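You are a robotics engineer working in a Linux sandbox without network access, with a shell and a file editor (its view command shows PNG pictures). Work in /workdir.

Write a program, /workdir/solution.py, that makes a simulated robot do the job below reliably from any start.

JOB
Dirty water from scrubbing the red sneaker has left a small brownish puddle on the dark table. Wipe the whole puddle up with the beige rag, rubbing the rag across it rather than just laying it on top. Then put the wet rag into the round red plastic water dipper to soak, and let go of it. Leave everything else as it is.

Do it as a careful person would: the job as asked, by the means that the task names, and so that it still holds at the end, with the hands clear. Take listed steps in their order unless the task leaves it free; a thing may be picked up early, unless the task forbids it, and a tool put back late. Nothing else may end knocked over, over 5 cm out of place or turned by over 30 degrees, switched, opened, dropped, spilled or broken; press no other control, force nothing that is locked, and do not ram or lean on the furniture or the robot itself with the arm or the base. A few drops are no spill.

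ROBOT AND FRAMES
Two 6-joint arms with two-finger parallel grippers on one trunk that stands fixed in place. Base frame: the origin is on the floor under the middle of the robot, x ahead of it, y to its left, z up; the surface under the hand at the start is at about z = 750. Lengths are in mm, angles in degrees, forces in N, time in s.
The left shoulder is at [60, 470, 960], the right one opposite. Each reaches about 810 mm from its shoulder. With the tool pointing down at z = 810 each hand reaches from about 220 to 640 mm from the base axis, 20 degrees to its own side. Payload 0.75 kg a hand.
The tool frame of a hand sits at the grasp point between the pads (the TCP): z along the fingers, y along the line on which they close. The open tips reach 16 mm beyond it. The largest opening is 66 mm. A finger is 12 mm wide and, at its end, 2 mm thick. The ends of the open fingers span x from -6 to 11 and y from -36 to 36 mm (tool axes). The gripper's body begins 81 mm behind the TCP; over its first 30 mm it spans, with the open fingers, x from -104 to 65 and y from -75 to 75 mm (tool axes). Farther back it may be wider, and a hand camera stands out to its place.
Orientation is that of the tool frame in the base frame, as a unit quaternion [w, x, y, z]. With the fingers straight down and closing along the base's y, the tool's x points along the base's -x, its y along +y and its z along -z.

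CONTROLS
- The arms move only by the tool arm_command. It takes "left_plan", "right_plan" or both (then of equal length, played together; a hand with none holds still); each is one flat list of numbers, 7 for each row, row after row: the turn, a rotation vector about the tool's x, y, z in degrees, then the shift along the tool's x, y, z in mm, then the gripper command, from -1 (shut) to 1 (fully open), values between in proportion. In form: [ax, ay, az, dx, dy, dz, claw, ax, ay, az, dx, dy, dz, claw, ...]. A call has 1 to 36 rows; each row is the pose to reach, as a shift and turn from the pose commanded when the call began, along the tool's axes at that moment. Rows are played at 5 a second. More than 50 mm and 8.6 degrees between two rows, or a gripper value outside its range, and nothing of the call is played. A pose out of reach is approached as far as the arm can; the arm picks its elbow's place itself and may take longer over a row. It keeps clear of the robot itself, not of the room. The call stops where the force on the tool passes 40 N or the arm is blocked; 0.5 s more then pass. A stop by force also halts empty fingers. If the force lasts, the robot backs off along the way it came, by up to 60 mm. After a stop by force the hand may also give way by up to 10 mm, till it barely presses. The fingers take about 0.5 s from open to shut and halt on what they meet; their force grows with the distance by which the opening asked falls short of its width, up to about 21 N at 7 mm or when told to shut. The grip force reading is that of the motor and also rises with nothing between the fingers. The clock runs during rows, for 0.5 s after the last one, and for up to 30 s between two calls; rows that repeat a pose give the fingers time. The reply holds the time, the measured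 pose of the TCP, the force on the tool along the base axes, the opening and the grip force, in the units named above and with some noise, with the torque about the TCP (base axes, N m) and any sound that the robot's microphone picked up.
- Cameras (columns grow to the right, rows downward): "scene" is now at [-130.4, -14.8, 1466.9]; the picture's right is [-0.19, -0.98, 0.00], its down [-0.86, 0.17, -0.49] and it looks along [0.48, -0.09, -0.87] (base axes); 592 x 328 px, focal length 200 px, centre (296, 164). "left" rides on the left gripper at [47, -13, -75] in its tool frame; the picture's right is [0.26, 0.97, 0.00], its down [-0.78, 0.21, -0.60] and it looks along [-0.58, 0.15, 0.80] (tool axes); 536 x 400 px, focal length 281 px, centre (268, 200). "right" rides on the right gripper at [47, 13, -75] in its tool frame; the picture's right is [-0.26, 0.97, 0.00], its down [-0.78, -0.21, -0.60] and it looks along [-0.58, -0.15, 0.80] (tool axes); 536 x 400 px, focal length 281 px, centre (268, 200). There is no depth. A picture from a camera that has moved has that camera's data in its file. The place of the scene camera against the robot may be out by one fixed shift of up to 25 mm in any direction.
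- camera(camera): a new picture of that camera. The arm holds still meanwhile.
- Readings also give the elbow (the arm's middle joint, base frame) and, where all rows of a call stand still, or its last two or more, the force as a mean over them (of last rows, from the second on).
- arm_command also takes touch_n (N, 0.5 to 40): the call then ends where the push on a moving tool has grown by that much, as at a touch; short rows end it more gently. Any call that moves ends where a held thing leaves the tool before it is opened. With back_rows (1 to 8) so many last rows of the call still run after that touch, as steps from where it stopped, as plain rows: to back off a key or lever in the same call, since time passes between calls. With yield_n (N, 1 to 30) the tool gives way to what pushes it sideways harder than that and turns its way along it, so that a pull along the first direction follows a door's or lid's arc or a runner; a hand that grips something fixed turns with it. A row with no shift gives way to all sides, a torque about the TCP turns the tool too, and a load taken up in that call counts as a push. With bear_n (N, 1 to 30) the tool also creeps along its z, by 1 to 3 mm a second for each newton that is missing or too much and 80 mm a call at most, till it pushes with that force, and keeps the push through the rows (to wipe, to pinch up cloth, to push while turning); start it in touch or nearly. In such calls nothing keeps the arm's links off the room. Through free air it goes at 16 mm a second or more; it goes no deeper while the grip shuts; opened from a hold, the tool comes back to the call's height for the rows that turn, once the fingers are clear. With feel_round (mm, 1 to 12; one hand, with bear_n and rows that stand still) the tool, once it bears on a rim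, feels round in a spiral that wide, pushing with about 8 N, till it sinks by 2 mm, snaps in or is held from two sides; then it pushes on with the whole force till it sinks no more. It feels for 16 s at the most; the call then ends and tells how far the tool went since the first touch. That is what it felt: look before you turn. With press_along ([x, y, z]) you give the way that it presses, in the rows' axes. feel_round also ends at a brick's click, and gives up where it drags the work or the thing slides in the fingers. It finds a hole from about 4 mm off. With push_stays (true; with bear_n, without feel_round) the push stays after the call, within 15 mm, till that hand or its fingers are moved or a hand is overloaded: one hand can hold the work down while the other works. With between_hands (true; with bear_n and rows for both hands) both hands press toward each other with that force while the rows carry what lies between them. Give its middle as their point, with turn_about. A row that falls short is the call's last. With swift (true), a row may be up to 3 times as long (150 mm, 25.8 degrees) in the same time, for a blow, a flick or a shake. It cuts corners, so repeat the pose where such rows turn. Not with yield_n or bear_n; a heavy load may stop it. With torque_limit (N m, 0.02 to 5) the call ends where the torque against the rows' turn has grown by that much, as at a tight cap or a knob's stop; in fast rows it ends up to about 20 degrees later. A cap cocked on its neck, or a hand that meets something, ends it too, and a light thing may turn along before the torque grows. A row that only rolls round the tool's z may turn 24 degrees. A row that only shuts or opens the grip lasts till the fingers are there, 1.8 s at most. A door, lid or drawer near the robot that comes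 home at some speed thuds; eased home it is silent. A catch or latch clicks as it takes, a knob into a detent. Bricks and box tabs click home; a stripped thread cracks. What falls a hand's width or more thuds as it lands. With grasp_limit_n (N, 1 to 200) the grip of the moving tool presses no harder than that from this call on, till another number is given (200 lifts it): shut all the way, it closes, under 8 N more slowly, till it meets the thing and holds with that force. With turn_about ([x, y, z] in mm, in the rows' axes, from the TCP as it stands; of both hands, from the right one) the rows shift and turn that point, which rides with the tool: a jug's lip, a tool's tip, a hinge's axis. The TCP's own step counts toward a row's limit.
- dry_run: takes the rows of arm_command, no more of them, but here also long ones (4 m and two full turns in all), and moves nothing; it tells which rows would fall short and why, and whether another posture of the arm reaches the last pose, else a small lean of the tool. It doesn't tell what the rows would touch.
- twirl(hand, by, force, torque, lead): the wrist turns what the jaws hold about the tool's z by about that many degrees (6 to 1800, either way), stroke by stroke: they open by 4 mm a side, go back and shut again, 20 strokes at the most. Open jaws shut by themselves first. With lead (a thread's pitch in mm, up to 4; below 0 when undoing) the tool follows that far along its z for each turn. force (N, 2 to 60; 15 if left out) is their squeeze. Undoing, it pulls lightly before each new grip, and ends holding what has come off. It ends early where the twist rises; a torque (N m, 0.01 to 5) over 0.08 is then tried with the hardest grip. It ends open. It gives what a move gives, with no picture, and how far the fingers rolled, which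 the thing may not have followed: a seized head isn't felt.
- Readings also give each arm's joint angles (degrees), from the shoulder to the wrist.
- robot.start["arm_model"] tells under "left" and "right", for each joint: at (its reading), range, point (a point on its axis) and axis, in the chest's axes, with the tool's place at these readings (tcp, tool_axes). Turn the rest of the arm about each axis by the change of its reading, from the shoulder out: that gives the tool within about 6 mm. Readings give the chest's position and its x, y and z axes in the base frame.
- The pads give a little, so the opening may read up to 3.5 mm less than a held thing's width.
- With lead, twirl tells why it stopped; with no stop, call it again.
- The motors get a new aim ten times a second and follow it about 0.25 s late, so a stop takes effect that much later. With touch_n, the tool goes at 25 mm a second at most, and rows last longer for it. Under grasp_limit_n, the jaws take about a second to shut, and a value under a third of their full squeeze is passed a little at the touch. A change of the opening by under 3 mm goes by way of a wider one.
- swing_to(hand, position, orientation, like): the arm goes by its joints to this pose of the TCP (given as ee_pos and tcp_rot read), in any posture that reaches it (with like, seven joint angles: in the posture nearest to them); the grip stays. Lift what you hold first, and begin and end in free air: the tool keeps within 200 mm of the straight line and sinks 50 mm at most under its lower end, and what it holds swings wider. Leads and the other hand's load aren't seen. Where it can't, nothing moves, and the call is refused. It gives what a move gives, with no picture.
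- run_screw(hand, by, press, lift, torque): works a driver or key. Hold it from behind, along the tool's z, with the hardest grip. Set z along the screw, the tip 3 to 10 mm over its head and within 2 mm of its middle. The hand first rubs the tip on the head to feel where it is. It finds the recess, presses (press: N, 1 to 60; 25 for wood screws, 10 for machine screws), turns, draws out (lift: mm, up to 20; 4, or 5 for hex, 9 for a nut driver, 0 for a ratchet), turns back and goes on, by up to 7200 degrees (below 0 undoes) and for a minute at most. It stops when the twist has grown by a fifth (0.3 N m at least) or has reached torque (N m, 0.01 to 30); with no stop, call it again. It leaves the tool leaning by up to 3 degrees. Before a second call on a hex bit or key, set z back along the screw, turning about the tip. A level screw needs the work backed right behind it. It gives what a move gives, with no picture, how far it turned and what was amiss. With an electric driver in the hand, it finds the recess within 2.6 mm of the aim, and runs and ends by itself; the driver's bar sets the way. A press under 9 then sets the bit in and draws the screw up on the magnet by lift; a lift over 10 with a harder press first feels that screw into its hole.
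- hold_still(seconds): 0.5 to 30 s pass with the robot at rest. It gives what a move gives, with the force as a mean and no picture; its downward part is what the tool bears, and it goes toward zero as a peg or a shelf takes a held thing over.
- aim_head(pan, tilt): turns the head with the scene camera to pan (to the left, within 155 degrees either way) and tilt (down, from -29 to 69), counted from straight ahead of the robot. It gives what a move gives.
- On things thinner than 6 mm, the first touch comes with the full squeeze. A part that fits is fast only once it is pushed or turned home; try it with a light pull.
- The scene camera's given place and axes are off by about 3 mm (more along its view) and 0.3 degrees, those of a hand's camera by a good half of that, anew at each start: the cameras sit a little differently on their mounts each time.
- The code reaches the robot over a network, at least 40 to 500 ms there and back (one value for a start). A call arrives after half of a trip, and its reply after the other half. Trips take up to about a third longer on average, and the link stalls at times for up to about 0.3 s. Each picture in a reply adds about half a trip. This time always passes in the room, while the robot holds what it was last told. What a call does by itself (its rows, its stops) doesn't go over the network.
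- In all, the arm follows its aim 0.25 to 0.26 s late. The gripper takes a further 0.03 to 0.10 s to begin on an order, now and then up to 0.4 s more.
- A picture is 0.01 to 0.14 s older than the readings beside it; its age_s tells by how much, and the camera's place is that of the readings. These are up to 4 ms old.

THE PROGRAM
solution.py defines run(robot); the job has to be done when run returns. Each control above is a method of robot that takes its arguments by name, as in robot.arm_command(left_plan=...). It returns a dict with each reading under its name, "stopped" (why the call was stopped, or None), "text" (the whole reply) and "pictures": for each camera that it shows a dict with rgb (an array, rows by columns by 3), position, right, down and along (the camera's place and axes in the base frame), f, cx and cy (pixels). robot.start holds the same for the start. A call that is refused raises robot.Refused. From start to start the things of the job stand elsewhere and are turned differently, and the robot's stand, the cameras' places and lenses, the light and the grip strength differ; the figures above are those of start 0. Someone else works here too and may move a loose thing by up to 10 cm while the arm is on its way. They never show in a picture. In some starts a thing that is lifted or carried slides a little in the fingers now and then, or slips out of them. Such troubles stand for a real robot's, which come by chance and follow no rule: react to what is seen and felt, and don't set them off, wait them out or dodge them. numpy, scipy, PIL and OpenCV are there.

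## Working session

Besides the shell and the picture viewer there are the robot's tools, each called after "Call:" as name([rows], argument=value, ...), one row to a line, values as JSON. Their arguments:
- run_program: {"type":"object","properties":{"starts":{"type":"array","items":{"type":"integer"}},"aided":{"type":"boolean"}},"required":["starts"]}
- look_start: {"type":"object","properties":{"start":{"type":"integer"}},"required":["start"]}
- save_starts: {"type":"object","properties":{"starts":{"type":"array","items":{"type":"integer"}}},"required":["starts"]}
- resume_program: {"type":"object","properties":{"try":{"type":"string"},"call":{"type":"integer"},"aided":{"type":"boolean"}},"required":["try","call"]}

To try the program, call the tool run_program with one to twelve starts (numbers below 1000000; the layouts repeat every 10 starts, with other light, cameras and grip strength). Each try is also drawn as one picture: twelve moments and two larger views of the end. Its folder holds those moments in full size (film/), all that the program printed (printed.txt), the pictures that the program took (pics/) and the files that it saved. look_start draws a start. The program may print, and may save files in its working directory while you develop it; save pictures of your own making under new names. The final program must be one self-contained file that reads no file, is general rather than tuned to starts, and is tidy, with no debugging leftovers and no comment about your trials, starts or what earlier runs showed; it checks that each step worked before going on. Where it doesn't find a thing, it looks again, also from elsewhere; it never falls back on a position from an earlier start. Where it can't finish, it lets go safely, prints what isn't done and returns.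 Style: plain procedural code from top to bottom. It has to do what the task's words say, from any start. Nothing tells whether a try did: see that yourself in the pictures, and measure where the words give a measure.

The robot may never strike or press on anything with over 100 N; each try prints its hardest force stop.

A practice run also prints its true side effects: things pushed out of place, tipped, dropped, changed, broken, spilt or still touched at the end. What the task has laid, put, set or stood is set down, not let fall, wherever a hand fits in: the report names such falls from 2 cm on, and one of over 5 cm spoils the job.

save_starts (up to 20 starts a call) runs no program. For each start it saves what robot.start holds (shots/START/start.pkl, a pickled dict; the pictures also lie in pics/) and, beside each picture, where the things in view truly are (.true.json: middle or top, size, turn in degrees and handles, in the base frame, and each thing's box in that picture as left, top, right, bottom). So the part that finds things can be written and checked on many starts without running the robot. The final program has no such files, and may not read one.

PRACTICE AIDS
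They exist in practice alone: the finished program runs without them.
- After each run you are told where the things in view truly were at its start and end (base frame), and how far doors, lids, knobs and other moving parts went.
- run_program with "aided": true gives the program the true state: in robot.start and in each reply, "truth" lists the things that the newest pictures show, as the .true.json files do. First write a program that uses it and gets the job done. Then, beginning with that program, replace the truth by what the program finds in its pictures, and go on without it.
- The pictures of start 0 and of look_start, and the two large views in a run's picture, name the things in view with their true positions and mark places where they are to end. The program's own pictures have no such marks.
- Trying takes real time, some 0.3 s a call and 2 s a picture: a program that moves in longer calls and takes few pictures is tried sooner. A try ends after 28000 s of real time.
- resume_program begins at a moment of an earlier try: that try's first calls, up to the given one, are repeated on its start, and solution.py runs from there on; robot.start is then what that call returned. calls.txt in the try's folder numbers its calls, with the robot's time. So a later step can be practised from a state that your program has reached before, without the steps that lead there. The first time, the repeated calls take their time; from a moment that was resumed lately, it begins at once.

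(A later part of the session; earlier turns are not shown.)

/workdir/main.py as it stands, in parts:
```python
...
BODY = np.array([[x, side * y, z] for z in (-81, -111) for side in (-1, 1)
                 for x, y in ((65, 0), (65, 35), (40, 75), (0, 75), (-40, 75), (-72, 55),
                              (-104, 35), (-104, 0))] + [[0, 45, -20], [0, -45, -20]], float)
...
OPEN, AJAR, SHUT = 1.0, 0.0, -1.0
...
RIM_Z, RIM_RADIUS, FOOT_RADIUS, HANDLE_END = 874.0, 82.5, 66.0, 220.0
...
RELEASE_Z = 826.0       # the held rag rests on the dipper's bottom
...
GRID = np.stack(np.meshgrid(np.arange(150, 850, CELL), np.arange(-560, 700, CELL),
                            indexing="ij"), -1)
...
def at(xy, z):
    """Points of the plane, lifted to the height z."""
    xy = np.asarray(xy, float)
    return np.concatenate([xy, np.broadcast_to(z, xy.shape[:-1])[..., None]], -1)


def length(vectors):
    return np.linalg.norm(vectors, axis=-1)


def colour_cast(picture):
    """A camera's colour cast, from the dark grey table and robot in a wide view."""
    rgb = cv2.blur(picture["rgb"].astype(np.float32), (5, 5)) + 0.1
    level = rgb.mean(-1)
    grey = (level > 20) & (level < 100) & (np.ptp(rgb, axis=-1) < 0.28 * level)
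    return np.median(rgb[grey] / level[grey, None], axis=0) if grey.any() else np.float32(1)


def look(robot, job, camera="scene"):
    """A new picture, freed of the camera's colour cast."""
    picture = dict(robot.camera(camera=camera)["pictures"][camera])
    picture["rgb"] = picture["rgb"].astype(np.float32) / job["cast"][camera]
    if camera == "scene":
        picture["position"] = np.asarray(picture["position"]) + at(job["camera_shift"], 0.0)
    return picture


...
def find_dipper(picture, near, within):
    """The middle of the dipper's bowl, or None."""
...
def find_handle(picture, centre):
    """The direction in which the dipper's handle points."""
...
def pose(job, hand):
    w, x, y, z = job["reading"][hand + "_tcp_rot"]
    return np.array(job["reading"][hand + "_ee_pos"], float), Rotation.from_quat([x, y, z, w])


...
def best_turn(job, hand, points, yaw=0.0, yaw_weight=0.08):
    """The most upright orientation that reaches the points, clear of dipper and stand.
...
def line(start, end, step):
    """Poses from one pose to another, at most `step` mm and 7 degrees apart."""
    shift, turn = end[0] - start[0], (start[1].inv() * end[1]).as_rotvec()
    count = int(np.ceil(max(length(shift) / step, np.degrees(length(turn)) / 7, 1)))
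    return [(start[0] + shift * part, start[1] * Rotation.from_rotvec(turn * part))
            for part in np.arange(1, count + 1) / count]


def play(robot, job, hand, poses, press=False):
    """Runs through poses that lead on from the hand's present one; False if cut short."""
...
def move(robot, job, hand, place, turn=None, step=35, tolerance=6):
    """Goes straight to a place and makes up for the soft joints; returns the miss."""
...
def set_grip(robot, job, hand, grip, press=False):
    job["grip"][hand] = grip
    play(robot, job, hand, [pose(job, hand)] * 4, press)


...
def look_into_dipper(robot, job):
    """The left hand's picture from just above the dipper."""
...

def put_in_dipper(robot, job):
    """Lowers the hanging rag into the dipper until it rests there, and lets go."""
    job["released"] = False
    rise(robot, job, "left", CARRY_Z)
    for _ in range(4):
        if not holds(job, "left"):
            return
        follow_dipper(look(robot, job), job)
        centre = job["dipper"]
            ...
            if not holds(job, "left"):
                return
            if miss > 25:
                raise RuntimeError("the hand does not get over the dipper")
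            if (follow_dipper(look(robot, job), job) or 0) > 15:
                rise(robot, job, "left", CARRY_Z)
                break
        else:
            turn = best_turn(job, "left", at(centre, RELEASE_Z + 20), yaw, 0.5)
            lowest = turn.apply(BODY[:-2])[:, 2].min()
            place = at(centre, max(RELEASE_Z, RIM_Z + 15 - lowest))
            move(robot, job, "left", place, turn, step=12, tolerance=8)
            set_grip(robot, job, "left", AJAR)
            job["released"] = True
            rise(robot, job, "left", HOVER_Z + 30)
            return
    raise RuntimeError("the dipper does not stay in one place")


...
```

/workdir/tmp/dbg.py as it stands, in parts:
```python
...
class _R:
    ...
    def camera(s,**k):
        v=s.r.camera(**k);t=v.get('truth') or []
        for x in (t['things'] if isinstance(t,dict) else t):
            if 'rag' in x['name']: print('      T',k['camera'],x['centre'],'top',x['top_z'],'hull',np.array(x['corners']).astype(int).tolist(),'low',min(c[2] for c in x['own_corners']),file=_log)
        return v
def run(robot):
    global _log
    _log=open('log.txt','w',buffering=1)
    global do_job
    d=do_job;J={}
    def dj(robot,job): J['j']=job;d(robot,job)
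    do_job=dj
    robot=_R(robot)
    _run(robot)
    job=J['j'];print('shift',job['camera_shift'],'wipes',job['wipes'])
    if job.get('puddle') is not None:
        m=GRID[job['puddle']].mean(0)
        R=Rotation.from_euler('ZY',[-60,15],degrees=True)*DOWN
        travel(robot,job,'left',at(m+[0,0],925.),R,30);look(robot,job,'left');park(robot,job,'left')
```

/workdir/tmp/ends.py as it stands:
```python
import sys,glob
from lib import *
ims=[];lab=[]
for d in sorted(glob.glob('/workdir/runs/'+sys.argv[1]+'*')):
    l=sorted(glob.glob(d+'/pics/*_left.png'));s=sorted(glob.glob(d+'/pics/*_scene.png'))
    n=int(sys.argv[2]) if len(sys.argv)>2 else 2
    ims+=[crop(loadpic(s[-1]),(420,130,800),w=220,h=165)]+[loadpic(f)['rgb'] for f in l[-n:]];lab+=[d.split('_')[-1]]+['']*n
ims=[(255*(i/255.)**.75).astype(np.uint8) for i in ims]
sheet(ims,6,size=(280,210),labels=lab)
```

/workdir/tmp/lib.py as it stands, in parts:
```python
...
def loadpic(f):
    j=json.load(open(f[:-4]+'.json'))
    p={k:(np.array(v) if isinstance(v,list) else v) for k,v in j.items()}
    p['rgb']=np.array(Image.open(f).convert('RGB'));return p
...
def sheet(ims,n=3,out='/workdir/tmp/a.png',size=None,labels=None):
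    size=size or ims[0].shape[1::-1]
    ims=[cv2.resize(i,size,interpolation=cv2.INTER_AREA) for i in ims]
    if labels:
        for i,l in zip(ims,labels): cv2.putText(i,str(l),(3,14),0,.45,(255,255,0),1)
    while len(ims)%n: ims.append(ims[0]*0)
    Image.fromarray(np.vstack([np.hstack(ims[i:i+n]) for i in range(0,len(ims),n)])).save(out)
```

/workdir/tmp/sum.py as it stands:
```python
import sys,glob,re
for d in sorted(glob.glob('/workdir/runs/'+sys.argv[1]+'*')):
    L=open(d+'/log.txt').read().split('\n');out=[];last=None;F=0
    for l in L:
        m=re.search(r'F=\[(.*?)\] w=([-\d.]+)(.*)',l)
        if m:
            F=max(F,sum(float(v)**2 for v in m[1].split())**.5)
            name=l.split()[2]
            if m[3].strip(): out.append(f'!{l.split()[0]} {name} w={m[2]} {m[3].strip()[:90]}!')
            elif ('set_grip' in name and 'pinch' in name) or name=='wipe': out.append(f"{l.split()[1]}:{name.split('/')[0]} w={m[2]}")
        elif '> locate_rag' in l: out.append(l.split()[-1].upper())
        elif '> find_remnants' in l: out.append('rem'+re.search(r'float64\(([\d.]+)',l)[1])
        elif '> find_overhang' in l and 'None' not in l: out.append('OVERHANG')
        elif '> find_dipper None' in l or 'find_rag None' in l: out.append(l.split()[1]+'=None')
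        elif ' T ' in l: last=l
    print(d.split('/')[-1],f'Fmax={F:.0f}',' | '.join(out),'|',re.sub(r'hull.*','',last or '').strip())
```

Call:
run_program(starts=[0,1,3,4,6,7,8,9], aided=true)

```text
start 0: the program ran to its end; ended at 118 s after 70 calls; force stops 0; side effects: none; picture: runs/006_start0/film.png
truly, at the start (base frame, mm): beige rag middle [342.0, -172.0, 767.0], its own corners [[364.0, -151.0, 752.0], [438.0, -161.0, 760.0], [262.0, -275.0, 759.0], [295.0, -109.0, 753.0]], 41% lying open; red water dipper middle [428.0, 327.0, 812.0], turned -179.0 degrees; black-bristled shoe brush middle [481.0, -130.0, 768.0], turned -108.0 degrees; brass wire brush middle [472.0, -301.0, 760.0], turned -83.0 degrees
truly, at the end (base frame, mm): beige rag middle [494.0, 335.0, 789.0], its own corners [[493.0, 306.0, 766.0], [518.0, 329.0, 757.0], [443.0, 307.0, 757.0], [449.0, 359.0, 756.0]], 19% lying open; red water dipper middle [428.0, 327.0, 812.0], turned -179.0 degrees; right red sneaker middle [435.0, -396.0, 801.0], turned -41.0 degrees; soap pump middle [399.0, -648.0, 912.0], slid to -0.0 (shut 0.0, open 10.0); pump top middle [398.0, -644.0, 823.0], turned -90.0 degrees; blue scrubbing brush middle [289.0, -553.0, 765.0], turned -111.0 degrees; soap pump bottle middle [398.0, -644.0, 813.0], turned -90.0 degrees; brass wire brush middle [472.0, -301.0, 760.0], turned -83.0 degrees; black detail brush middle [495.0, -324.0, 760.0], turned -85.0 degrees; white spray cap middle [489.0, -682.0, 867.0], turned -102.0 degrees; white cleaner spray middle [492.0, -639.0, 798.0], turned -90.0 degrees; blue-bristled block brush middle [558.0, -317.0, 767.0], turned 170.0 degrees
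truly, parts that move: soap pump slides from 0 (shut) to 10 (open) mm: -0 at the start, -0 to -0 on the way, -0 at the end
Done: the puddle is wiped up and the rag is in the dipper.
shift [ 8. 17.] wipes 1

start 1: the program ran to its end; ended at 90 s after 51 calls; force stops 0; side effects: none; picture: runs/006_start1/film.png
truly, at the start (base frame, mm): beige rag middle [342.0, -122.0, 767.0], its own corners [[364.0, -101.0, 752.0], [438.0, -111.0, 760.0], [262.0, -225.0, 759.0], [295.0, -59.0, 753.0]], 41% lying open; red water dipper middle [467.0, 283.0, 812.0], turned -98.0 degrees; black-bristled shoe brush middle [481.0, -81.0, 768.0], turned -108.0 degrees; brass wire brush middle [472.0, -251.0, 760.0], turned -83.0 degrees; black detail brush middle [495.0, -274.0, 760.0], turned -85.0 degrees; right red sneaker middle [435.0, -347.0, 801.0], turned -41.0 degrees
truly, at the end (base frame, mm): beige rag middle [457.0, 357.0, 800.0], its own corners [[421.0, 364.0, 757.0], [477.0, 313.0, 756.0], [425.0, 332.0, 779.0], [411.0, 382.0, 875.0]], 16% lying open; red water dipper middle [467.0, 283.0, 812.0], turned -98.0 degrees; soap pump middle [399.0, -598.0, 912.0], slid to -0.0 (shut 0.0, open 10.0); pump top middle [398.0, -594.0, 823.0], turned -90.0 degrees; right red sneaker middle [435.0, -347.0, 801.0], turned -41.0 degrees; blue scrubbing brush middle [289.0, -503.0, 765.0], turned -111.0 degrees; soap pump bottle middle [398.0, -594.0, 813.0], turned -90.0 degrees; white cleaner spray button middle [492.0, -589.0, 856.0], slid to -0.0 (shut 0.0, open 4.0); clear spray cap middle [492.0, -589.0, 848.0], turned -90.0 degrees; white spray cap middle [489.0, -632.0, 867.0], turned -102.0 degrees; white cleaner spray middle [492.0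, -589.0, 798.0], turned -90.0 degrees; brass wire brush middle [472.0, -251.0, 760.0], turned -83.0 degrees; waterproofing spray can middle [489.0, -632.0, 805.0], turned -102.0 degrees; black detail brush middle [495.0, -274.0, 760.0], turned -85.0 degrees; inner lace end middle [597.0, -408.0, 783.0]
truly, parts that move: soap pump slides from 0 (shut) to 10 (open) mm: -0 at the start, -0 to -0 on the way, -0 at the end; white cleaner spray button slides from 0 (shut) to 4 (open) mm: -0 at the start, -0 to -0 on the way, -0 at the end
Done: the puddle is wiped up and the rag is in the dipper.
shift [-10.  -6.] wipes 1

start 3: the program ran to its end; ended at 94 s after 54 calls; force stops 0; side effects: none; picture: runs/006_start3/film.png
truly, at the start (base frame, mm): beige rag middle [342.0, -122.0, 767.0], its own corners [[364.0, -101.0, 752.0], [438.0, -111.0, 760.0], [262.0, -225.0, 759.0], [295.0, -59.0, 753.0]], 41% lying open; red water dipper middle [517.0, 349.0, 812.0], turned 0.0 degrees; black-bristled shoe brush middle [481.0, -81.0, 768.0], turned -108.0 degrees; brass wire brush middle [472.0, -251.0, 760.0], turned -83.0 degrees; black detail brush middle [495.0, -274.0, 760.0], turned -85.0 degrees; right red sneaker middle [435.0, -347.0, 801.0], turned -41.0 degrees
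truly, at the end (base frame, mm): beige rag middle [440.0, 353.0, 797.0], its own corners [[394.0, 371.0, 760.0], [489.0, 390.0, 756.0], [436.0, 305.0, 757.0], [384.0, 325.0, 852.0]], 20% lying open; red water dipper middle [517.0, 349.0, 812.0], turned 0.0 degrees; soap pump middle [399.0, -598.0, 912.0], slid to -0.0 (shut 0.0, open 10.0); pump top middle [398.0, -594.0, 823.0], turned -90.0 degrees; right red sneaker middle [435.0, -347.0, 801.0], turned -41.0 degrees; blue scrubbing brush middle [289.0, -503.0, 765.0], turned -111.0 degrees; soap pump bottle middle [398.0, -594.0, 813.0], turned -90.0 degrees; white cleaner spray button middle [492.0, -589.0, 856.0], slid to -0.0 (shut 0.0, open 4.0); clear spray cap middle [492.0, -589.0, 848.0], turned -90.0 degrees; white spray cap middle [489.0, -632.0, 867.0], turned -102.0 degrees; white cleaner spray middle [492.0, -589.0, 798.0], turned -90.0 degrees; brass wire brush middle [472.0, -251.0, 760.0], turned -83.0 degrees; black detail brush middle [495.0, -274.0, 760.0], turned -85.0 degrees; waterproofing spray can middle [489.0, -632.0, 805.0], turned -102.0 degrees
truly, parts that move: soap pump slides from 0 (shut) to 10 (open) mm: -0 at the start, -0 to -0 on the way, -0 at the end; white cleaner spray button slides from 0 (shut) to 4 (open) mm: -0 at the start, -0 to -0 on the way, -0 at the end
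Done: the puddle is wiped up and the rag is in the dipper.
shift [ 0. -2.] wipes 1

start 4: the program ran to its end; ended at 171 s after 86 calls; force stops 0; side effects: none; picture: runs/006_start4/film.png
truly, at the start (base frame, mm): beige rag middle [342.0, -172.0, 767.0], its own corners [[364.0, -151.0, 752.0], [438.0, -161.0, 760.0], [262.0, -275.0, 759.0], [295.0, -109.0, 753.0]], 41% lying open; red water dipper middle [571.0, 409.0, 812.0], turned 112.0 degrees; black-bristled shoe brush middle [481.0, -130.0, 768.0], turned -108.0 degrees; brass wire brush middle [472.0, -301.0, 760.0], turned -83.0 degrees
truly, at the end (base frame, mm): red water dipper middle [589.0, 416.0, 812.0], turned 102.0 degrees; right red sneaker middle [435.0, -396.0, 801.0], turned -41.0 degrees; soap pump middle [399.0, -648.0, 912.0], slid to -0.0 (shut 0.0, open 10.0); pump top middle [398.0, -644.0, 823.0], turned -90.0 degrees; blue scrubbing brush middle [289.0, -553.0, 765.0], turned -111.0 degrees; soap pump bottle middle [398.0, -644.0, 813.0], turned -90.0 degrees; clear spray cap middle [492.0, -639.0, 848.0], turned -90.0 degrees; brass wire brush middle [472.0, -301.0, 760.0], turned -83.0 degrees; black detail brush middle [495.0, -324.0, 760.0], turned -85.0 degrees; white spray cap middle [489.0, -682.0, 867.0], turned -102.0 degrees; white cleaner spray middle [492.0, -639.0, 798.0], turned -90.0 degrees; blue-bristled block brush middle [558.0, -317.0, 767.0], turned 170.0 degrees
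truly, parts that move: soap pump slides from 0 (shut) to 10 (open) mm: -0 at the start, -0 to -0 on the way, -0 at the end
Done: the puddle is wiped up and the rag is in the dipper.
shift [31. 18.] wipes 1

start 6: the program ran to its end; ended at 141 s after 71 calls; force stops 0; side effects: none; picture: runs/006_start6/film.png
truly, at the start (base frame, mm): beige rag middle [342.0, -172.0, 767.0], its own corners [[364.0, -151.0, 752.0], [438.0, -161.0, 760.0], [262.0, -275.0, 759.0], [295.0, -109.0, 753.0]], 41% lying open; red water dipper middle [541.0, 186.0, 812.0], turned -92.0 degrees; black-bristled shoe brush middle [481.0, -131.0, 768.0], turned -108.0 degrees; brass wire brush middle [472.0, -301.0, 760.0], turned -83.0 degrees; black detail brush middle [495.0, -324.0, 760.0], turned -85.0 degrees
truly, at the end (base frame, mm): beige rag middle [541.0, 265.0, 792.0], its own corners [[502.0, 237.0, 757.0], [602.0, 266.0, 773.0], [516.0, 263.0, 762.0], [492.0, 266.0, 756.0]], 18% lying open; red water dipper middle [541.0, 186.0, 812.0], turned -92.0 degrees; right red sneaker middle [435.0, -397.0, 801.0], turned -41.0 degrees; soap pump middle [399.0, -648.0, 912.0], slid to -0.0 (shut 0.0, open 10.0); pump top middle [398.0, -644.0, 823.0], turned -90.0 degrees; blue scrubbing brush middle [289.0, -553.0, 765.0], turned -111.0 degrees; soap pump bottle middle [398.0, -644.0, 813.0], turned -90.0 degrees; clear spray cap middle [492.0, -639.0, 848.0], turned -90.0 degrees; brass wire brush middle [472.0, -301.0, 760.0], turned -83.0 degrees; white spray cap middle [489.0, -682.0, 867.0], turned -102.0 degrees; black detail brush middle [495.0, -324.0, 760.0], turned -85.0 degrees; white cleaner spray middle [492.0, -639.0, 798.0],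 turned -90.0 degrees; blue-bristled block brush middle [558.0, -317.0, 767.0], turned 170.0 degrees
truly, parts that move: soap pump slides from 0 (shut) to 10 (open) mm: -0 at the start, -0 to -0 on the way, -0 at the end
Done: the puddle is wiped up and the rag is in the dipper.
shift [16. -2.] wipes 1

start 7: the program ran to its end; ended at 134 s after 73 calls; force stops 0; side effects: none; picture: runs/006_start7/film.png
truly, at the start (base frame, mm): beige rag middle [342.0, -172.0, 767.0], its own corners [[364.0, -151.0, 752.0], [438.0, -161.0, 760.0], [262.0, -275.0, 759.0], [295.0, -109.0, 753.0]], 41% lying open; red water dipper middle [524.0, 392.0, 812.0], turned 28.0 degrees; black-bristled shoe brush middle [481.0, -130.0, 768.0], turned -108.0 degrees; brass wire brush middle [472.0, -301.0, 760.0], turned -83.0 degrees
truly, at the end (base frame, mm): beige rag middle [462.0, 365.0, 790.0], its own corners [[423.0, 356.0, 757.0], [524.0, 361.0, 781.0], [485.0, 355.0, 757.0], [413.0, 370.0, 756.0]], 20% lying open; red water dipper middle [524.0, 392.0, 812.0], turned 28.0 degrees; right red sneaker middle [435.0, -396.0, 801.0], turned -41.0 degrees; soap pump middle [399.0, -648.0, 912.0], slid to -0.0 (shut 0.0, open 10.0); pump top middle [398.0, -644.0, 823.0], turned -90.0 degrees; blue scrubbing brush middle [289.0, -553.0, 765.0], turned -111.0 degrees; soap pump bottle middle [398.0, -644.0, 813.0], turned -90.0 degrees; clear spray cap middle [492.0, -639.0, 848.0], turned -90.0 degrees; brass wire brush middle [472.0, -301.0, 760.0], turned -83.0 degrees; black detail brush middle [495.0, -324.0, 760.0], turned -85.0 degrees; white spray cap middle [489.0, -682.0, 867.0], turned -102.0 degrees; white cleaner spray middle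 [492.0, -639.0, 798.0], turned -90.0 degrees; blue-bristled block brush middle [558.0, -317.0, 767.0], turned 170.0 degrees
truly, parts that move: soap pump slides from 0 (shut) to 10 (open) mm: -0 at the start, -0 to -0 on the way, -0 at the end
Done: the puddle is wiped up and the rag is in the dipper.
shift [24. 17.] wipes 1

start 8: the program ran to its end; ended at 137 s after 70 calls; force stops 0; side effects: none; picture: runs/006_start8/film.png
truly, at the start (base frame, mm): beige rag middle [342.0, -222.0, 767.0], its own corners [[364.0, -201.0, 752.0], [438.0, -211.0, 760.0], [262.0, -325.0, 759.0], [295.0, -159.0, 753.0]], 41% lying open; red water dipper middle [580.0, 366.0, 812.0], turned 91.0 degrees; black-bristled shoe brush middle [481.0, -181.0, 768.0], turned -108.0 degrees
truly, at the end (base frame, mm): beige rag middle [577.0, 302.0, 791.0], its own corners [[561.0, 258.0, 757.0], [638.0, 289.0, 757.0], [544.0, 288.0, 758.0], [542.0, 303.0, 756.0]], 18% lying open; red water dipper middle [580.0, 366.0, 812.0], turned 91.0 degrees; right red sneaker middle [435.0, -447.0, 801.0], turned -41.0 degrees; soap pump middle [399.0, -698.0, 912.0], slid to -0.0 (shut 0.0, open 10.0); blue scrubbing brush middle [289.0, -603.0, 765.0], turned -111.0 degrees; pump top middle [398.0, -694.0, 823.0], turned -90.0 degrees; brass wire brush middle [472.0, -351.0, 760.0], turned -83.0 degrees; black detail brush middle [495.0, -374.0, 760.0], turned -85.0 degrees; soap pump bottle middle [398.0, -694.0, 813.0], turned -90.0 degrees; black polish lid middle [510.0, 660.0, 764.0], turned -80.0 degrees; blue-bristled block brush middle [558.0, -367.0, 767.0], turned 170.0 degrees
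truly, parts that move: soap pump slides from 0 (shut) to 10 (open) mm: -0 at the start, -0 to -0 on the way, -0 at the end
Done: the puddle is wiped up and the rag is in the dipper.
shift [15. 14.] wipes 1

start 9: the program ran to its end; ended at 119 s after 70 calls; force stops 0; side effects: none; picture: runs/006_start9/film.png
truly, at the start (base frame, mm): beige rag middle [342.0, -172.0, 767.0], its own corners [[364.0, -151.0, 752.0], [438.0, -161.0, 760.0], [262.0, -275.0, 759.0], [295.0, -109.0, 753.0]], 41% lying open; red water dipper middle [571.0, 377.0, 812.0], turned 95.0 degrees; black-bristled shoe brush middle [481.0, -130.0, 768.0], turned -108.0 degrees; brass wire brush middle [472.0, -301.0, 760.0], turned -83.0 degrees; black detail brush middle [495.0, -324.0, 760.0], turned -85.0 degrees
truly, at the end (base frame, mm): beige rag middle [581.0, 305.0, 793.0], its own corners [[612.0, 263.0, 770.0], [641.0, 299.0, 812.0], [545.0, 266.0, 757.0], [547.0, 366.0, 816.0]], 19% lying open; red water dipper middle [571.0, 377.0, 812.0], turned 95.0 degrees; right red sneaker middle [435.0, -396.0, 801.0], turned -41.0 degrees; soap pump middle [399.0, -648.0, 912.0], slid to -0.0 (shut 0.0, open 10.0); pump top middle [398.0, -644.0, 823.0], turned -90.0 degrees; blue scrubbing brush middle [289.0, -553.0, 765.0], turned -111.0 degrees; soap pump bottle middle [398.0, -644.0, 813.0], turned -90.0 degrees; clear spray cap middle [492.0, -639.0, 848.0], turned -90.0 degrees; brass wire brush middle [472.0, -301.0, 760.0], turned -83.0 degrees; black detail brush middle [495.0, -324.0, 760.0], turned -85.0 degrees; white spray cap middle [489.0, -682.0, 867.0], turned -102.0 degrees; white cleaner spray middle [492.0, -639.0, 798.0], turned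 -90.0 degrees; blue-bristled block brush middle [558.0, -317.0, 767.0], turned 170.0 degrees
truly, parts that move: soap pump slides from 0 (shut) to 10 (open) mm: -0 at the start, -0 to -0 on the way, -0 at the end
Done: the puddle is wiped up and the rag is in the dipper.
shift [23. 10.] wipes 1
```

```bash
cd /workdir/tmp; python3 sum.py 006; python3 ends.py 006; grep -v "park" ../runs/006_start4/log.txt | sed -n '/ l wipe /,$p' | sed 's/  */ /g; s/hull.*low/low/; s/\.0//g' | cut -c1-150
```

```text
006_start0 Fmax=26 TABLE | r:slide_rag_over w=9.1 | TABLE | l:pinch_rag w=6.2 | l:wipe w=6.2 | rem0.0 | DIPPER | T left [494.0, 335.0, 789.0] top 838.0
006_start1 Fmax=26 TABLE | l:pinch_rag w=6.6 | l:wipe w=5.5 | rem0.0 | DIPPER | T left [457.0, 357.0, 800.0] top 883.0
006_start3 Fmax=26 TABLE | l:pinch_rag w=8.5 | l:wipe w=7.0 | rem0.0 | DIPPER | T left [440.0, 353.0, 797.0] top 857.0
006_start4 Fmax=28 TABLE | r:slide_rag_over w=8.7 | TABLE | l:pinch_rag w=8.9 | l:wipe w=8.8 | rem0.0 | OVERHANG | EDGE | l:pinch_overhang w=0.1 | find_rag=None | DIPPER | T left [591.0, 359.0, 775.0] top 818.0
006_start6 Fmax=28 TABLE | r:slide_rag_over w=8.9 | TABLE | l:pinch_rag w=6.7 | l:wipe w=6.5 | rem0.0 | DIPPER | T left [541.0, 265.0, 792.0] top 846.0
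006_start7 Fmax=23 TABLE | r:slide_rag_over w=10.3 | TABLE | l:pinch_rag w=7.9 | l:wipe w=7.4 | rem0.0 | DIPPER | T left [462.0, 365.0, 790.0] top 842.0
006_start8 Fmax=30 TABLE | r:slide_rag_over w=8.6 | TABLE | l:pinch_rag w=9.3 | l:wipe w=8.9 | rem0.0 | DIPPER | T left [577.0, 302.0, 791.0] top 845.0
006_start9 Fmax=29 TABLE | r:slide_rag_over w=8.5 | TABLE | l:pinch_rag w=8.7 | l:wipe w=8.6 | rem0.0 | DIPPER | T left [581.0, 305.0, 793.0] top 844.0
 98.5 l wipe n=142 aim=[250 62 770] p=[259 62 771] yaw=-50 lean=1 F=[ 12 -13 9] w=8.8 
 100.8 l wipe/move n=7 aim=[337 119 860] p=[319 124 836] yaw=-50 lean=3 F=[-3 2 -9] w=8.7 
 104.1 l wipe/move n=11 aim=[ 387 119 1080] p=[ 386 123 1095] yaw=-50 lean=6 F=[-16 17 -15] w=8.7 
 105.2 l wipe/move n=1 aim=[ 387 119 1080] p=[ 388 118 1084] yaw=-50 lean=5 F=[-1 2 2] w=8.7 
 T scene [380, 114, 1049] top 1104 low 964
 > find_remnants (np.float64(0), '')
 T scene [380, 114, 1048] top 1103 low 964
 > find_dipper [595. 357.]
 110.7 l put_in_dipper/move n=16 aim=[ 595 356 1080] p=[ 594 355 1073] yaw=-11 lean=21 F=[-23 6 -11] w=7.9 
 111.9 l put_in_dipper/move n=1 aim=[ 595 356 1080] p=[ 597 356 1075] yaw=-10 lean=22 F=[ 1 -2 0] w=7.9 
 T scene [597, 354, 1035] top 1091 low 955
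 > find_dipper [595. 356.]
 114.3 l put_in_dipper/move n=4 aim=[ 595 356 1004] p=[ 596 356 1011] yaw=-10 lean=11 F=[-26 5 -10] w=7.9 
 115.4 l put_in_dipper/move n=1 aim=[ 595 356 1004] p=[ 596 355 1007] yaw=-10 lean=11 F=[-8 1 -1] w=7.9 
 T scene [592, 352, 967] top 1022 low 886
 > find_dipper [593. 355.]
 118 l put_in_dipper/move n=5 aim=[595 356 924] p=[595 356 927] yaw=-10 lean=2 F=[ 5 -2 7] w=8 
 T scene [588, 353, 891] top 944 low 807
 > find_dipper [593. 355.]
 121.5 l put_in_dipper/move n=9 aim=[595 356 826] p=[595 358 824] yaw=-10 lean=0 F=[ 7 -2 5] w=8 
 123.5 l put_in_dipper/set_grip n=4 aim=[595 358 824] p=[595 358 823] yaw=-10 lean=0 F=[ 4 -1 4] w=33 
 125.6 l put_in_dipper/rise/move n=6 aim=[595 358 970] p=[594 358 942] yaw=-10 lean=3 F=[-4 1 -8] w=33 
 126.9 l put_in_dipper/rise/move n=2 aim=[595 358 970] p=[594 358 972] yaw=-10 lean=6 F=[11 -2 -2] w=33 
 128.8 l lay_down/set_grip n=4 aim=[594 358 972] p=[594 358 974] yaw=-10 lean=6 F=[ 0 -1 -6] w=65.8 
 T scene [582, 352, 796] top 886 low 757
 > find_dipper [595. 356.]
 130.9 l g/locate_rag/look_into_dipper/travel/move n=2 aim=[551 365 950] p=[552 363 953] yaw=-10 lean=1 F=[24 -5 3] w=65.8 
 T left [582, 352, 796] top 886 low 757
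 T scene [582, 352, 796] top 886 low 757
 > find_dipper [595. 356.]
 > find_overhang (array([526.57376208, 3249232124]), array([ 0.42261826, -0.90630779]))
 > locate_rag edge
 139.2 l pinch_overhang/travel/move n=10 aim=[527 324 940] p=[515 327 938] yaw=20 lean=0 F=[-18 7 -4] w=65.8 
 140.4 l pinch_overhang/travel/move n=1 aim=[527 324 940] p=[528 322 939] yaw=20 lean=0 F=[-20 6 -4] w=65.8 
 142.8 l pinch_overhang/move n=7 aim=[527 324 888] p=[532 323 893] yaw=20 lean=1 F=[ 5 -3 6] w=65.8 
 143.9 l pinch_overhang/move n=1 aim=[527 324 888] p=[528 324 886] yaw=20 lean=0 F=[14 -4 7] w=65.8 
 146 l pinch_overhang/set_grip n=4 aim=[528 324 886] p=[526 323 886] yaw=20 lean=0 F=[ 4 -3 5] w=0.1 
 148.2 l lay_down/set_grip n=4 aim=[526 323 886] p=[526 325 885] yaw=20 lean=0 F=[0 0 3] w=66 
 150.2 l lay_down/rise/move n=5 aim=[526 325 990] p=[526 327 969] yaw=20 lean=3 F=[-3 0 -9] w=66 
 151.4 l lay_down/rise/move n=1 aim=[526 325 990] p=[527 326 989] yaw=20 lean=0 F=[ -3 0 -10] w=66 
 T scene [591, 359, 775] top 818 low 756
 > find_dipper [601. 360.]
 > find_handle 105
 154.1 l g/locate_rag/look_into_dipper/travel/move n=5 aim=[557 369 950] p=[555 364 970] yaw=-10 lean=2 F=[-19 3 -4] w=66 
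 155.2 l g/locate_rag/look_into_dipper/travel/move n=1 aim=[557 369 950] p=[559 369 955] yaw=-10 lean=1 F=[ 4 -2 7] w=66 
 T left [591, 359, 775] top 818 low 756
 T scene [591, 359, 775] top 818 low 756
 > find_dipper [602. 360.]
 > find_overhang None
 > find_overhang None
 > rag_in_dipper False
 > find_rag None
 > locate_rag dipper
 163.9 l travel/move n=11 aim=[307 119 980] p=[307 123 977] yaw=-59 lean=1 F=[-9 13 -3] w=66 
 165.6 l travel/move n=3 aim=[307 119 925] p=[306 115 924] yaw=-60 lean=15 F=[-10 16 -4] w=66 
 T left [591, 359, 775] top 818 low 756
```

View /workdir/tmp/a.png

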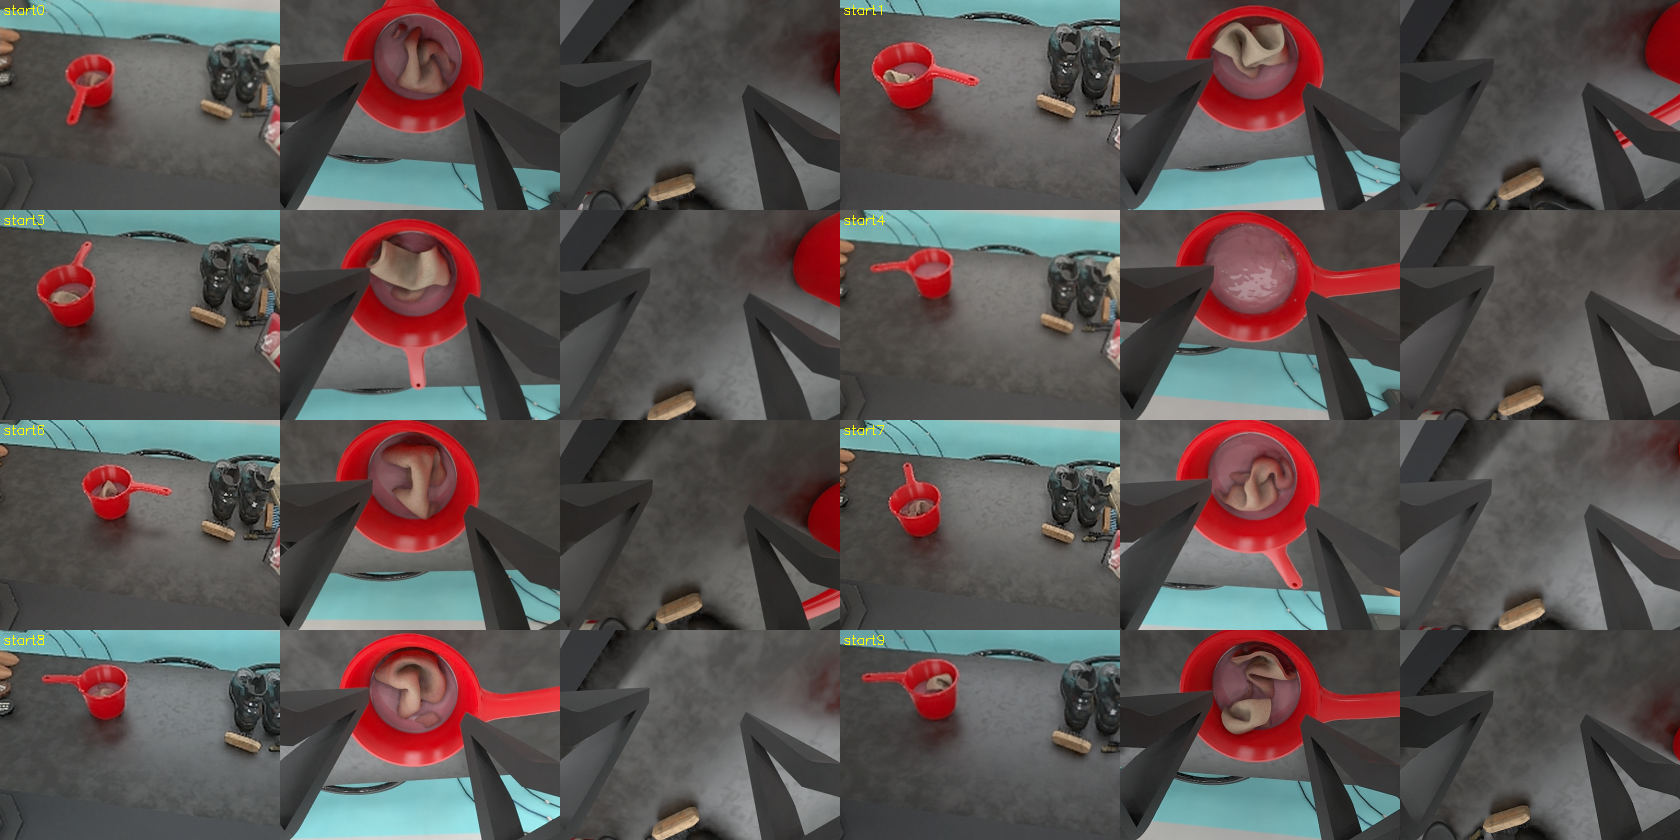

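```bash
cd /workdir; grep -n "" runs/006_start4/calls.txt | sed -n 40,62p | cut -c1-70; grep -n "put_in_dipper/move" runs/006_start1/log.txt | cut -c1-100; sed -n 22,40p runs/006_start1/calls.txt | cut -c1-60
python3 - <<'E'
s=open('main.py').read()
a=s.index('''            turn = best_turn(job, "left", at(centre, RELEASE_Z + 20)''');b=s.index('''            set_grip(robot, job, "left", AJAR)''')
s=s[:a]+'''            coil_down(robot, job, yaw)
'''+s[b:]
s=s.replace('''def put_in_dipper(''','''def depth_in_dipper(turn):
    """The height to which the TCP may sink in the dipper, the hand's body clear of the rim."""
    return max(RELEASE_Z, RIM_Z + 18 - turn.apply(BODY[:-2])[:, 2].min())


def coil_down(robot, job, yaw):
    """Sinks into the dipper in a small twisting loop, which folds the rag's flaps inward."""
    centre = job["dipper"]
    start = pose(job, "left")
    turn = best_turn(job, "left", at(centre, RELEASE_Z + 30), yaw, 0.5)
    turn = turn * Rotation.from_euler("z", 90, degrees=True)
    end = at(centre, depth_in_dipper(turn))
    poses = line(start, (end, turn), 5)
    parts = np.linspace(0, 1, len(poses))
    angles = 3 * np.pi * parts
    loop = 26 * np.sin(np.pi * parts)[:, None] * np.stack([np.cos(angles), np.sin(angles)], -1)
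    play(robot, job, "left", [(p + at(off, 0.0), q) for (p, q), off in zip(poses, loop)])
    if length(pose(job, "left")[0] - end) > 8:
        move(robot, job, "left", end, turn, step=10, tolerance=8)


def put_in_dipper(''')
open('main.py','w').write(s)
E
cat > tmp/res.py <<'E'

def do_job(robot,job):
    job['cast']={c:colour_cast(robot.camera(camera=c if c!='left' else 'right')['pictures'][c if c!='left' else 'right']) for c in ('scene','left','right')}
    job['reading']=robot.hold_still(seconds=.5)
    job['camera_shift']=np.array(SHIFT,float);job['grip']['left']=SHUT
    p=look(robot,job);job['dipper']=find_dipper(p,[520,250],350);job['handle']=find_handle(p,job['dipper'])
    job['wet']=np.zeros(GRID.shape[:2],bool);job['carried']=True
    put_in_dipper(robot,job)
    look_into_dipper(robot,job)
E
sed -i 's/^    _run(robot)/    robot.start.setdefault("pictures",{}); _run(robot)/' tmp/dbg.py
(cat main.py tmp/res.py; echo "SHIFT=[31,18]"; cat tmp/dbg.py) > solution.py
```

```text
40:40 82.7 s arm_command
41:41 90.8 s arm_command
42:42 98.5 s arm_command
43:43 100.8 s arm_command
44:44 104.1 s arm_command
45:45 105.2 s arm_command
46:46 105.7 s camera
47:47 106.3 s camera
48:48 110.7 s arm_command
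49:49 111.9 s arm_command
50:50 112.3 s camera
51:51 114.3 s arm_command
52:52 115.4 s arm_command
53:53 115.9 s camera
54:54 118.0 s arm_command
55:55 118.4 s camera
56:56 121.5 s arm_command
57:57 123.5 s arm_command
58:58 125.6 s arm_command
59:59 126.9 s arm_command
60:60 128.8 s arm_command
61:61 129.3 s camera
62:62 130.9 s arm_command
36:  58.4 l put_in_dipper/move               n=11 aim=[ 471  346 1080] p=[ 472  347 1080] yaw=-19 le
39:  60.3 l put_in_dipper/move               n=4 aim=[ 471  346 1004] p=[ 475  345 1004] yaw=-20 lea
42:  62.4 l put_in_dipper/move               n=5 aim=[471 346 924] p=[471 347 929] yaw=-20 lean=1 F=
45:  65.4 l put_in_dipper/move               n=9 aim=[471 346 826] p=[471 345 826] yaw=-20 lean=0 F=
22 42.3 s arm_command
23 46.4 s arm_command
24 48.7 s arm_command
25 49.6 s arm_command
26 52.0 s arm_command
27 54.7 s arm_command
28 55.0 s camera
29 55.4 s camera
30 58.4 s arm_command
31 58.6 s camera
32 60.3 s arm_command
33 60.5 s camera
34 62.4 s arm_command
35 62.7 s camera
36 65.4 s arm_command
37 71.7 s arm_command
38 73.6 s arm_command
39 75.3 s arm_command
40 76.5 s arm_command
```

Call:
resume_program(try="006_start4", call=45, aided=true)

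```text
start 4: the program ran to its end; ended at 138 s after 20 calls; force stops 0; side effects: none; picture: runs/007_start4/film.png
truly, at the start (base frame, mm): beige rag middle [342.0, -172.0, 767.0], its own corners [[364.0, -151.0, 752.0], [438.0, -161.0, 760.0], [262.0, -275.0, 759.0], [295.0, -109.0, 753.0]], 41% lying open; red water dipper middle [571.0, 409.0, 812.0], turned 112.0 degrees; black-bristled shoe brush middle [481.0, -130.0, 768.0], turned -108.0 degrees; brass wire brush middle [472.0, -301.0, 760.0], turned -83.0 degrees
truly, at the end (base frame, mm): beige rag middle [594.0, 357.0, 791.0], its own corners [[596.0, 336.0, 785.0], [630.0, 320.0, 756.0], [579.0, 366.0, 757.0], [535.0, 323.0, 818.0]], 20% lying open; red water dipper middle [571.0, 409.0, 812.0], turned 112.0 degrees; right red sneaker middle [435.0, -396.0, 801.0], turned -41.0 degrees; soap pump middle [399.0, -648.0, 912.0], slid to -0.0 (shut 0.0, open 10.0); pump top middle [398.0, -644.0, 823.0], turned -90.0 degrees; blue scrubbing brush middle [289.0, -553.0, 765.0], turned -111.0 degrees; soap pump bottle middle [398.0, -644.0, 813.0], turned -90.0 degrees; clear spray cap middle [492.0, -639.0, 848.0], turned -90.0 degrees; brass wire brush middle [472.0, -301.0, 760.0], turned -83.0 degrees; black detail brush middle [495.0, -324.0, 760.0], turned -85.0 degrees; white spray cap middle [489.0, -682.0, 867.0], turned -102.0 degrees; white cleaner spray middle [492.0, -639.0, 798.0], turned -90.0 degrees; blue-bristled block brush middle [558.0, -317.0, 767.0], turned 170.0 degrees
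truly, parts that move: soap pump slides from 0 (shut) to 10 (open) mm: -0 at the start, -0 to -0 on the way, -0 at the end
Done: the puddle is wiped up and the rag is in the dipper.
shift [31. 18.] wipes 0
```

```bash
cd /workdir; sed -i 's/^SHIFT=.*/SHIFT=[-10,-6]/' solution.py
```

```text
(no output)
```

Call:
resume_program(try="006_start1", call=27, aided=true)

```text
start 1: the program ran to its end; ended at 83 s after 22 calls; force stops 0; side effects: none; picture: runs/008_start1/film.png
truly, at the start (base frame, mm): beige rag middle [342.0, -122.0, 767.0], its own corners [[364.0, -101.0, 752.0], [438.0, -111.0, 760.0], [262.0, -225.0, 759.0], [295.0, -59.0, 753.0]], 41% lying open; red water dipper middle [467.0, 283.0, 812.0], turned -98.0 degrees; black-bristled shoe brush middle [481.0, -81.0, 768.0], turned -108.0 degrees; brass wire brush middle [472.0, -251.0, 760.0], turned -83.0 degrees; black detail brush middle [495.0, -274.0, 760.0], turned -85.0 degrees; right red sneaker middle [435.0, -347.0, 801.0], turned -41.0 degrees
truly, at the end (base frame, mm): beige rag middle [469.0, 366.0, 792.0], its own corners [[424.0, 379.0, 774.0], [446.0, 302.0, 764.0], [430.0, 355.0, 776.0], [424.0, 392.0, 836.0]], 17% lying open; red water dipper middle [467.0, 283.0, 812.0], turned -98.0 degrees; soap pump middle [399.0, -598.0, 912.0], slid to -0.0 (shut 0.0, open 10.0); pump top middle [398.0, -594.0, 823.0], turned -90.0 degrees; right red sneaker middle [435.0, -347.0, 801.0], turned -41.0 degrees; blue scrubbing brush middle [289.0, -503.0, 765.0], turned -111.0 degrees; soap pump bottle middle [398.0, -594.0, 813.0], turned -90.0 degrees; white cleaner spray button middle [492.0, -589.0, 856.0], slid to -0.0 (shut 0.0, open 4.0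); clear spray cap middle [492.0, -589.0, 848.0], turned -90.0 degrees; white spray cap middle [489.0, -632.0, 867.0], turned -102.0 degrees; white cleaner spray middle [492.0, -589.0, 798.0], turned -90.0 degrees; brass wire brush middle [472.0, -251.0, 760.0], turned -83.0 degrees; waterproofing spray can middle [489.0, -632.0, 805.0], turned -102.0 degrees; black detail brush middle [495.0, -274.0, 760.0], turned -85.0 degrees; inner lace end middle [597.0, -408.0, 783.0]
truly, parts that move: soap pump slides from 0 (shut) to 10 (open) mm: -0 at the start, -0 to -0 on the way, -0 at the end; white cleaner spray button slides from 0 (shut) to 4 (open) mm: -0 at the start, -0 to -0 on the way, -0 at the end
Done: the puddle is wiped up and the rag is in the dipper.
shift [-10.  -6.] wipes 0
```

```bash
cd /workdir/tmp; for d in 007 008; do grep -A6 coil ../runs/$d*/log.txt | sed 's/  */ /g; s/hull.*low/low/; s/\.0//g' | cut -c1-150; done; grep -h -B3 "put_in_dipper/move .* 1004\]" ../runs/00[56]*/log.txt | grep -v find_d | sed 's/  */ /g; s/\.0//g; s/aim.* p=/p=/; s/F=.*//' | grep -B1 "T scene" | cut -c1-170 | grep -v "^--"
python3 - <<'E'
from lib import *
import glob
fs=[sorted(glob.glob(f'../runs/{d}*/pics/*_left.png'))[k] for d,k in(('006_start4',-3),('007',-1),('006_start1',-2),('008',-1))]
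sheet([loadpic(f)['rgb'] for f in fs],4,size=(400,300),labels=['4 straight','4 coil','1 straight','1 coil'])
E
```

```text
 124.8 l put_in_dipper/coil_down n=20 aim=[595 357 826] p=[592 359 818] yaw=-99 lean=1 F=[-19 5 0] w=7.3 
 125.9 l put_in_dipper/coil_down/move n=1 aim=[595 357 826] p=[596 356 824] yaw=-100 lean=0 F=[-20 5 -2] w=7.3 
 127.9 l put_in_dipper/set_grip n=4 aim=[596 356 824] p=[597 356 826] yaw=-101 lean=0 F=[-12 3 -1] w=33 
 130 l put_in_dipper/rise/move n=6 aim=[597 356 970] p=[596 357 950] yaw=-81 lean=15 F=[-3 1 -9] w=33 
 133.1 l look_into_dipper/travel/move n=11 aim=[551 366 950] p=[554 365 958] yaw=-10 lean=1 F=[24 -5 1] w=66 
 T left [594, 357, 791] top 834 low 756
 135 l lay_down/rise/move n=2 aim=[554 365 990] p=[550 365 984] yaw=-10 lean=0 F=[-2 1 -9] w=66 
 137.6 l park/move n=8 aim=[ 280 480 1100] p=[ 281 479 1110] yaw=-0 lean=2 F=[10 -1 8] w=66 
 72.5 l put_in_dipper/coil_down n=20 aim=[471 346 826] p=[466 348 822] yaw=-109 lean=1 F=[-14 4 3] w=5 
 74.2 l put_in_dipper/set_grip n=4 aim=[466 348 822] p=[467 348 821] yaw=-110 lean=1 F=[-7 3 5] w=33.1 
 76.1 l put_in_dipper/rise/move n=6 aim=[467 348 970] p=[468 348 953] yaw=-110 lean=2 F=[ 0 1 -8] w=33.1 
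 79.4 l look_into_dipper/travel/move n=13 aim=[428 359 950] p=[430 358 956] yaw=-20 lean=0 F=[16 -5 1] w=65.8 
 T left [469, 366, 792] top 862 low 764
 80.9 l lay_down/rise/move n=2 aim=[430 358 990] p=[426 359 986] yaw=-20 lean=0 F=[ 1 0 -9] w=65.8 
 82.8 l park/move n=6 aim=[ 280 480 1100] p=[ 279 479 1104] yaw=-0 lean=2 F=[11 0 6] w=65.8 
 95.9 l put_in_dipper/move n=1 p=[ 551 189 1084] yaw=-30 lean=27 
 T scene [554, 180, 1013] top 1089 hull [[616, 190, 951], [530, 223, 1000], [486, 172, 1028], [579, 120, 996]] low 914
 96.5 l put_in_dipper/move n=1 p=[ 458 306 1080] yaw=-20 lean=0 
 T scene [449, 314, 1023] top 1099 hull [[543, 312, 1016], [378, 363, 1021], [375, 328, 1024], [519, 263, 976]] low 927
 92.5 l put_in_dipper/move n=13 p=[ 497 332 1077] yaw=-21 lean=1 
 T scene [494, 335, 1012] top 1086 hull [[581, 367, 988], [505, 392, 996], [409, 332, 1034], [499, 269, 1008]] low 932
 58.4 l put_in_dipper/move n=11 p=[ 472 347 1080] yaw=-19 lean=1 
 T scene [453, 356, 1037] top 1131 hull [[525, 331, 1001], [467, 419, 965], [379, 379, 1111], [405, 318, 1100]] low 905
 60.3 l put_in_dipper/move n=1 p=[ 450 351 1079] yaw=-20 lean=0 
 T scene [441, 358, 1041] top 1114 hull [[517, 375, 982], [425, 415, 996], [375, 338, 1084], [520, 317, 1019]] low 941
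 111.9 l put_in_dipper/move n=1 p=[ 597 356 1075] yaw=-10 lean=22 
 T scene [597, 354, 1035] top 1091 hull [[679, 360, 972], [670, 408, 1018], [533, 387, 1065], [536, 298, 1009]] low 955
 108.3 l put_in_dipper/move n=1 p=[ 544 258 1078] yaw=-20 lean=16 
 T scene [544, 261, 1022] top 1099 hull [[603, 270, 960], [583, 324, 998], [466, 227, 1031], [476, 216, 1042]] low 930
 104 l put_in_dipper/move n=1 p=[ 467 363 1078] yaw=-10 lean=0 
 T scene [467, 366, 1013] top 1087 hull [[517, 417, 973], [421, 405, 971], [436, 310, 1015], [484, 301, 1009]] low 930
 103 l put_in_dipper/move n=1 p=[ 585 297 1080] yaw=-20 lean=22 
 T scene [584, 300, 1023] top 1086 hull [[657, 282, 968], [647, 337, 987], [516, 312, 991], [500, 276, 1010]] low 929
 93.2 l put_in_dipper/move n=1 p=[ 586 312 1078] yaw=-20 lean=22 
 T scene [591, 310, 1038] top 1093 hull [[667, 328, 989], [538, 383, 1049], [511, 290, 1034], [619, 249, 1019]] low 957
```

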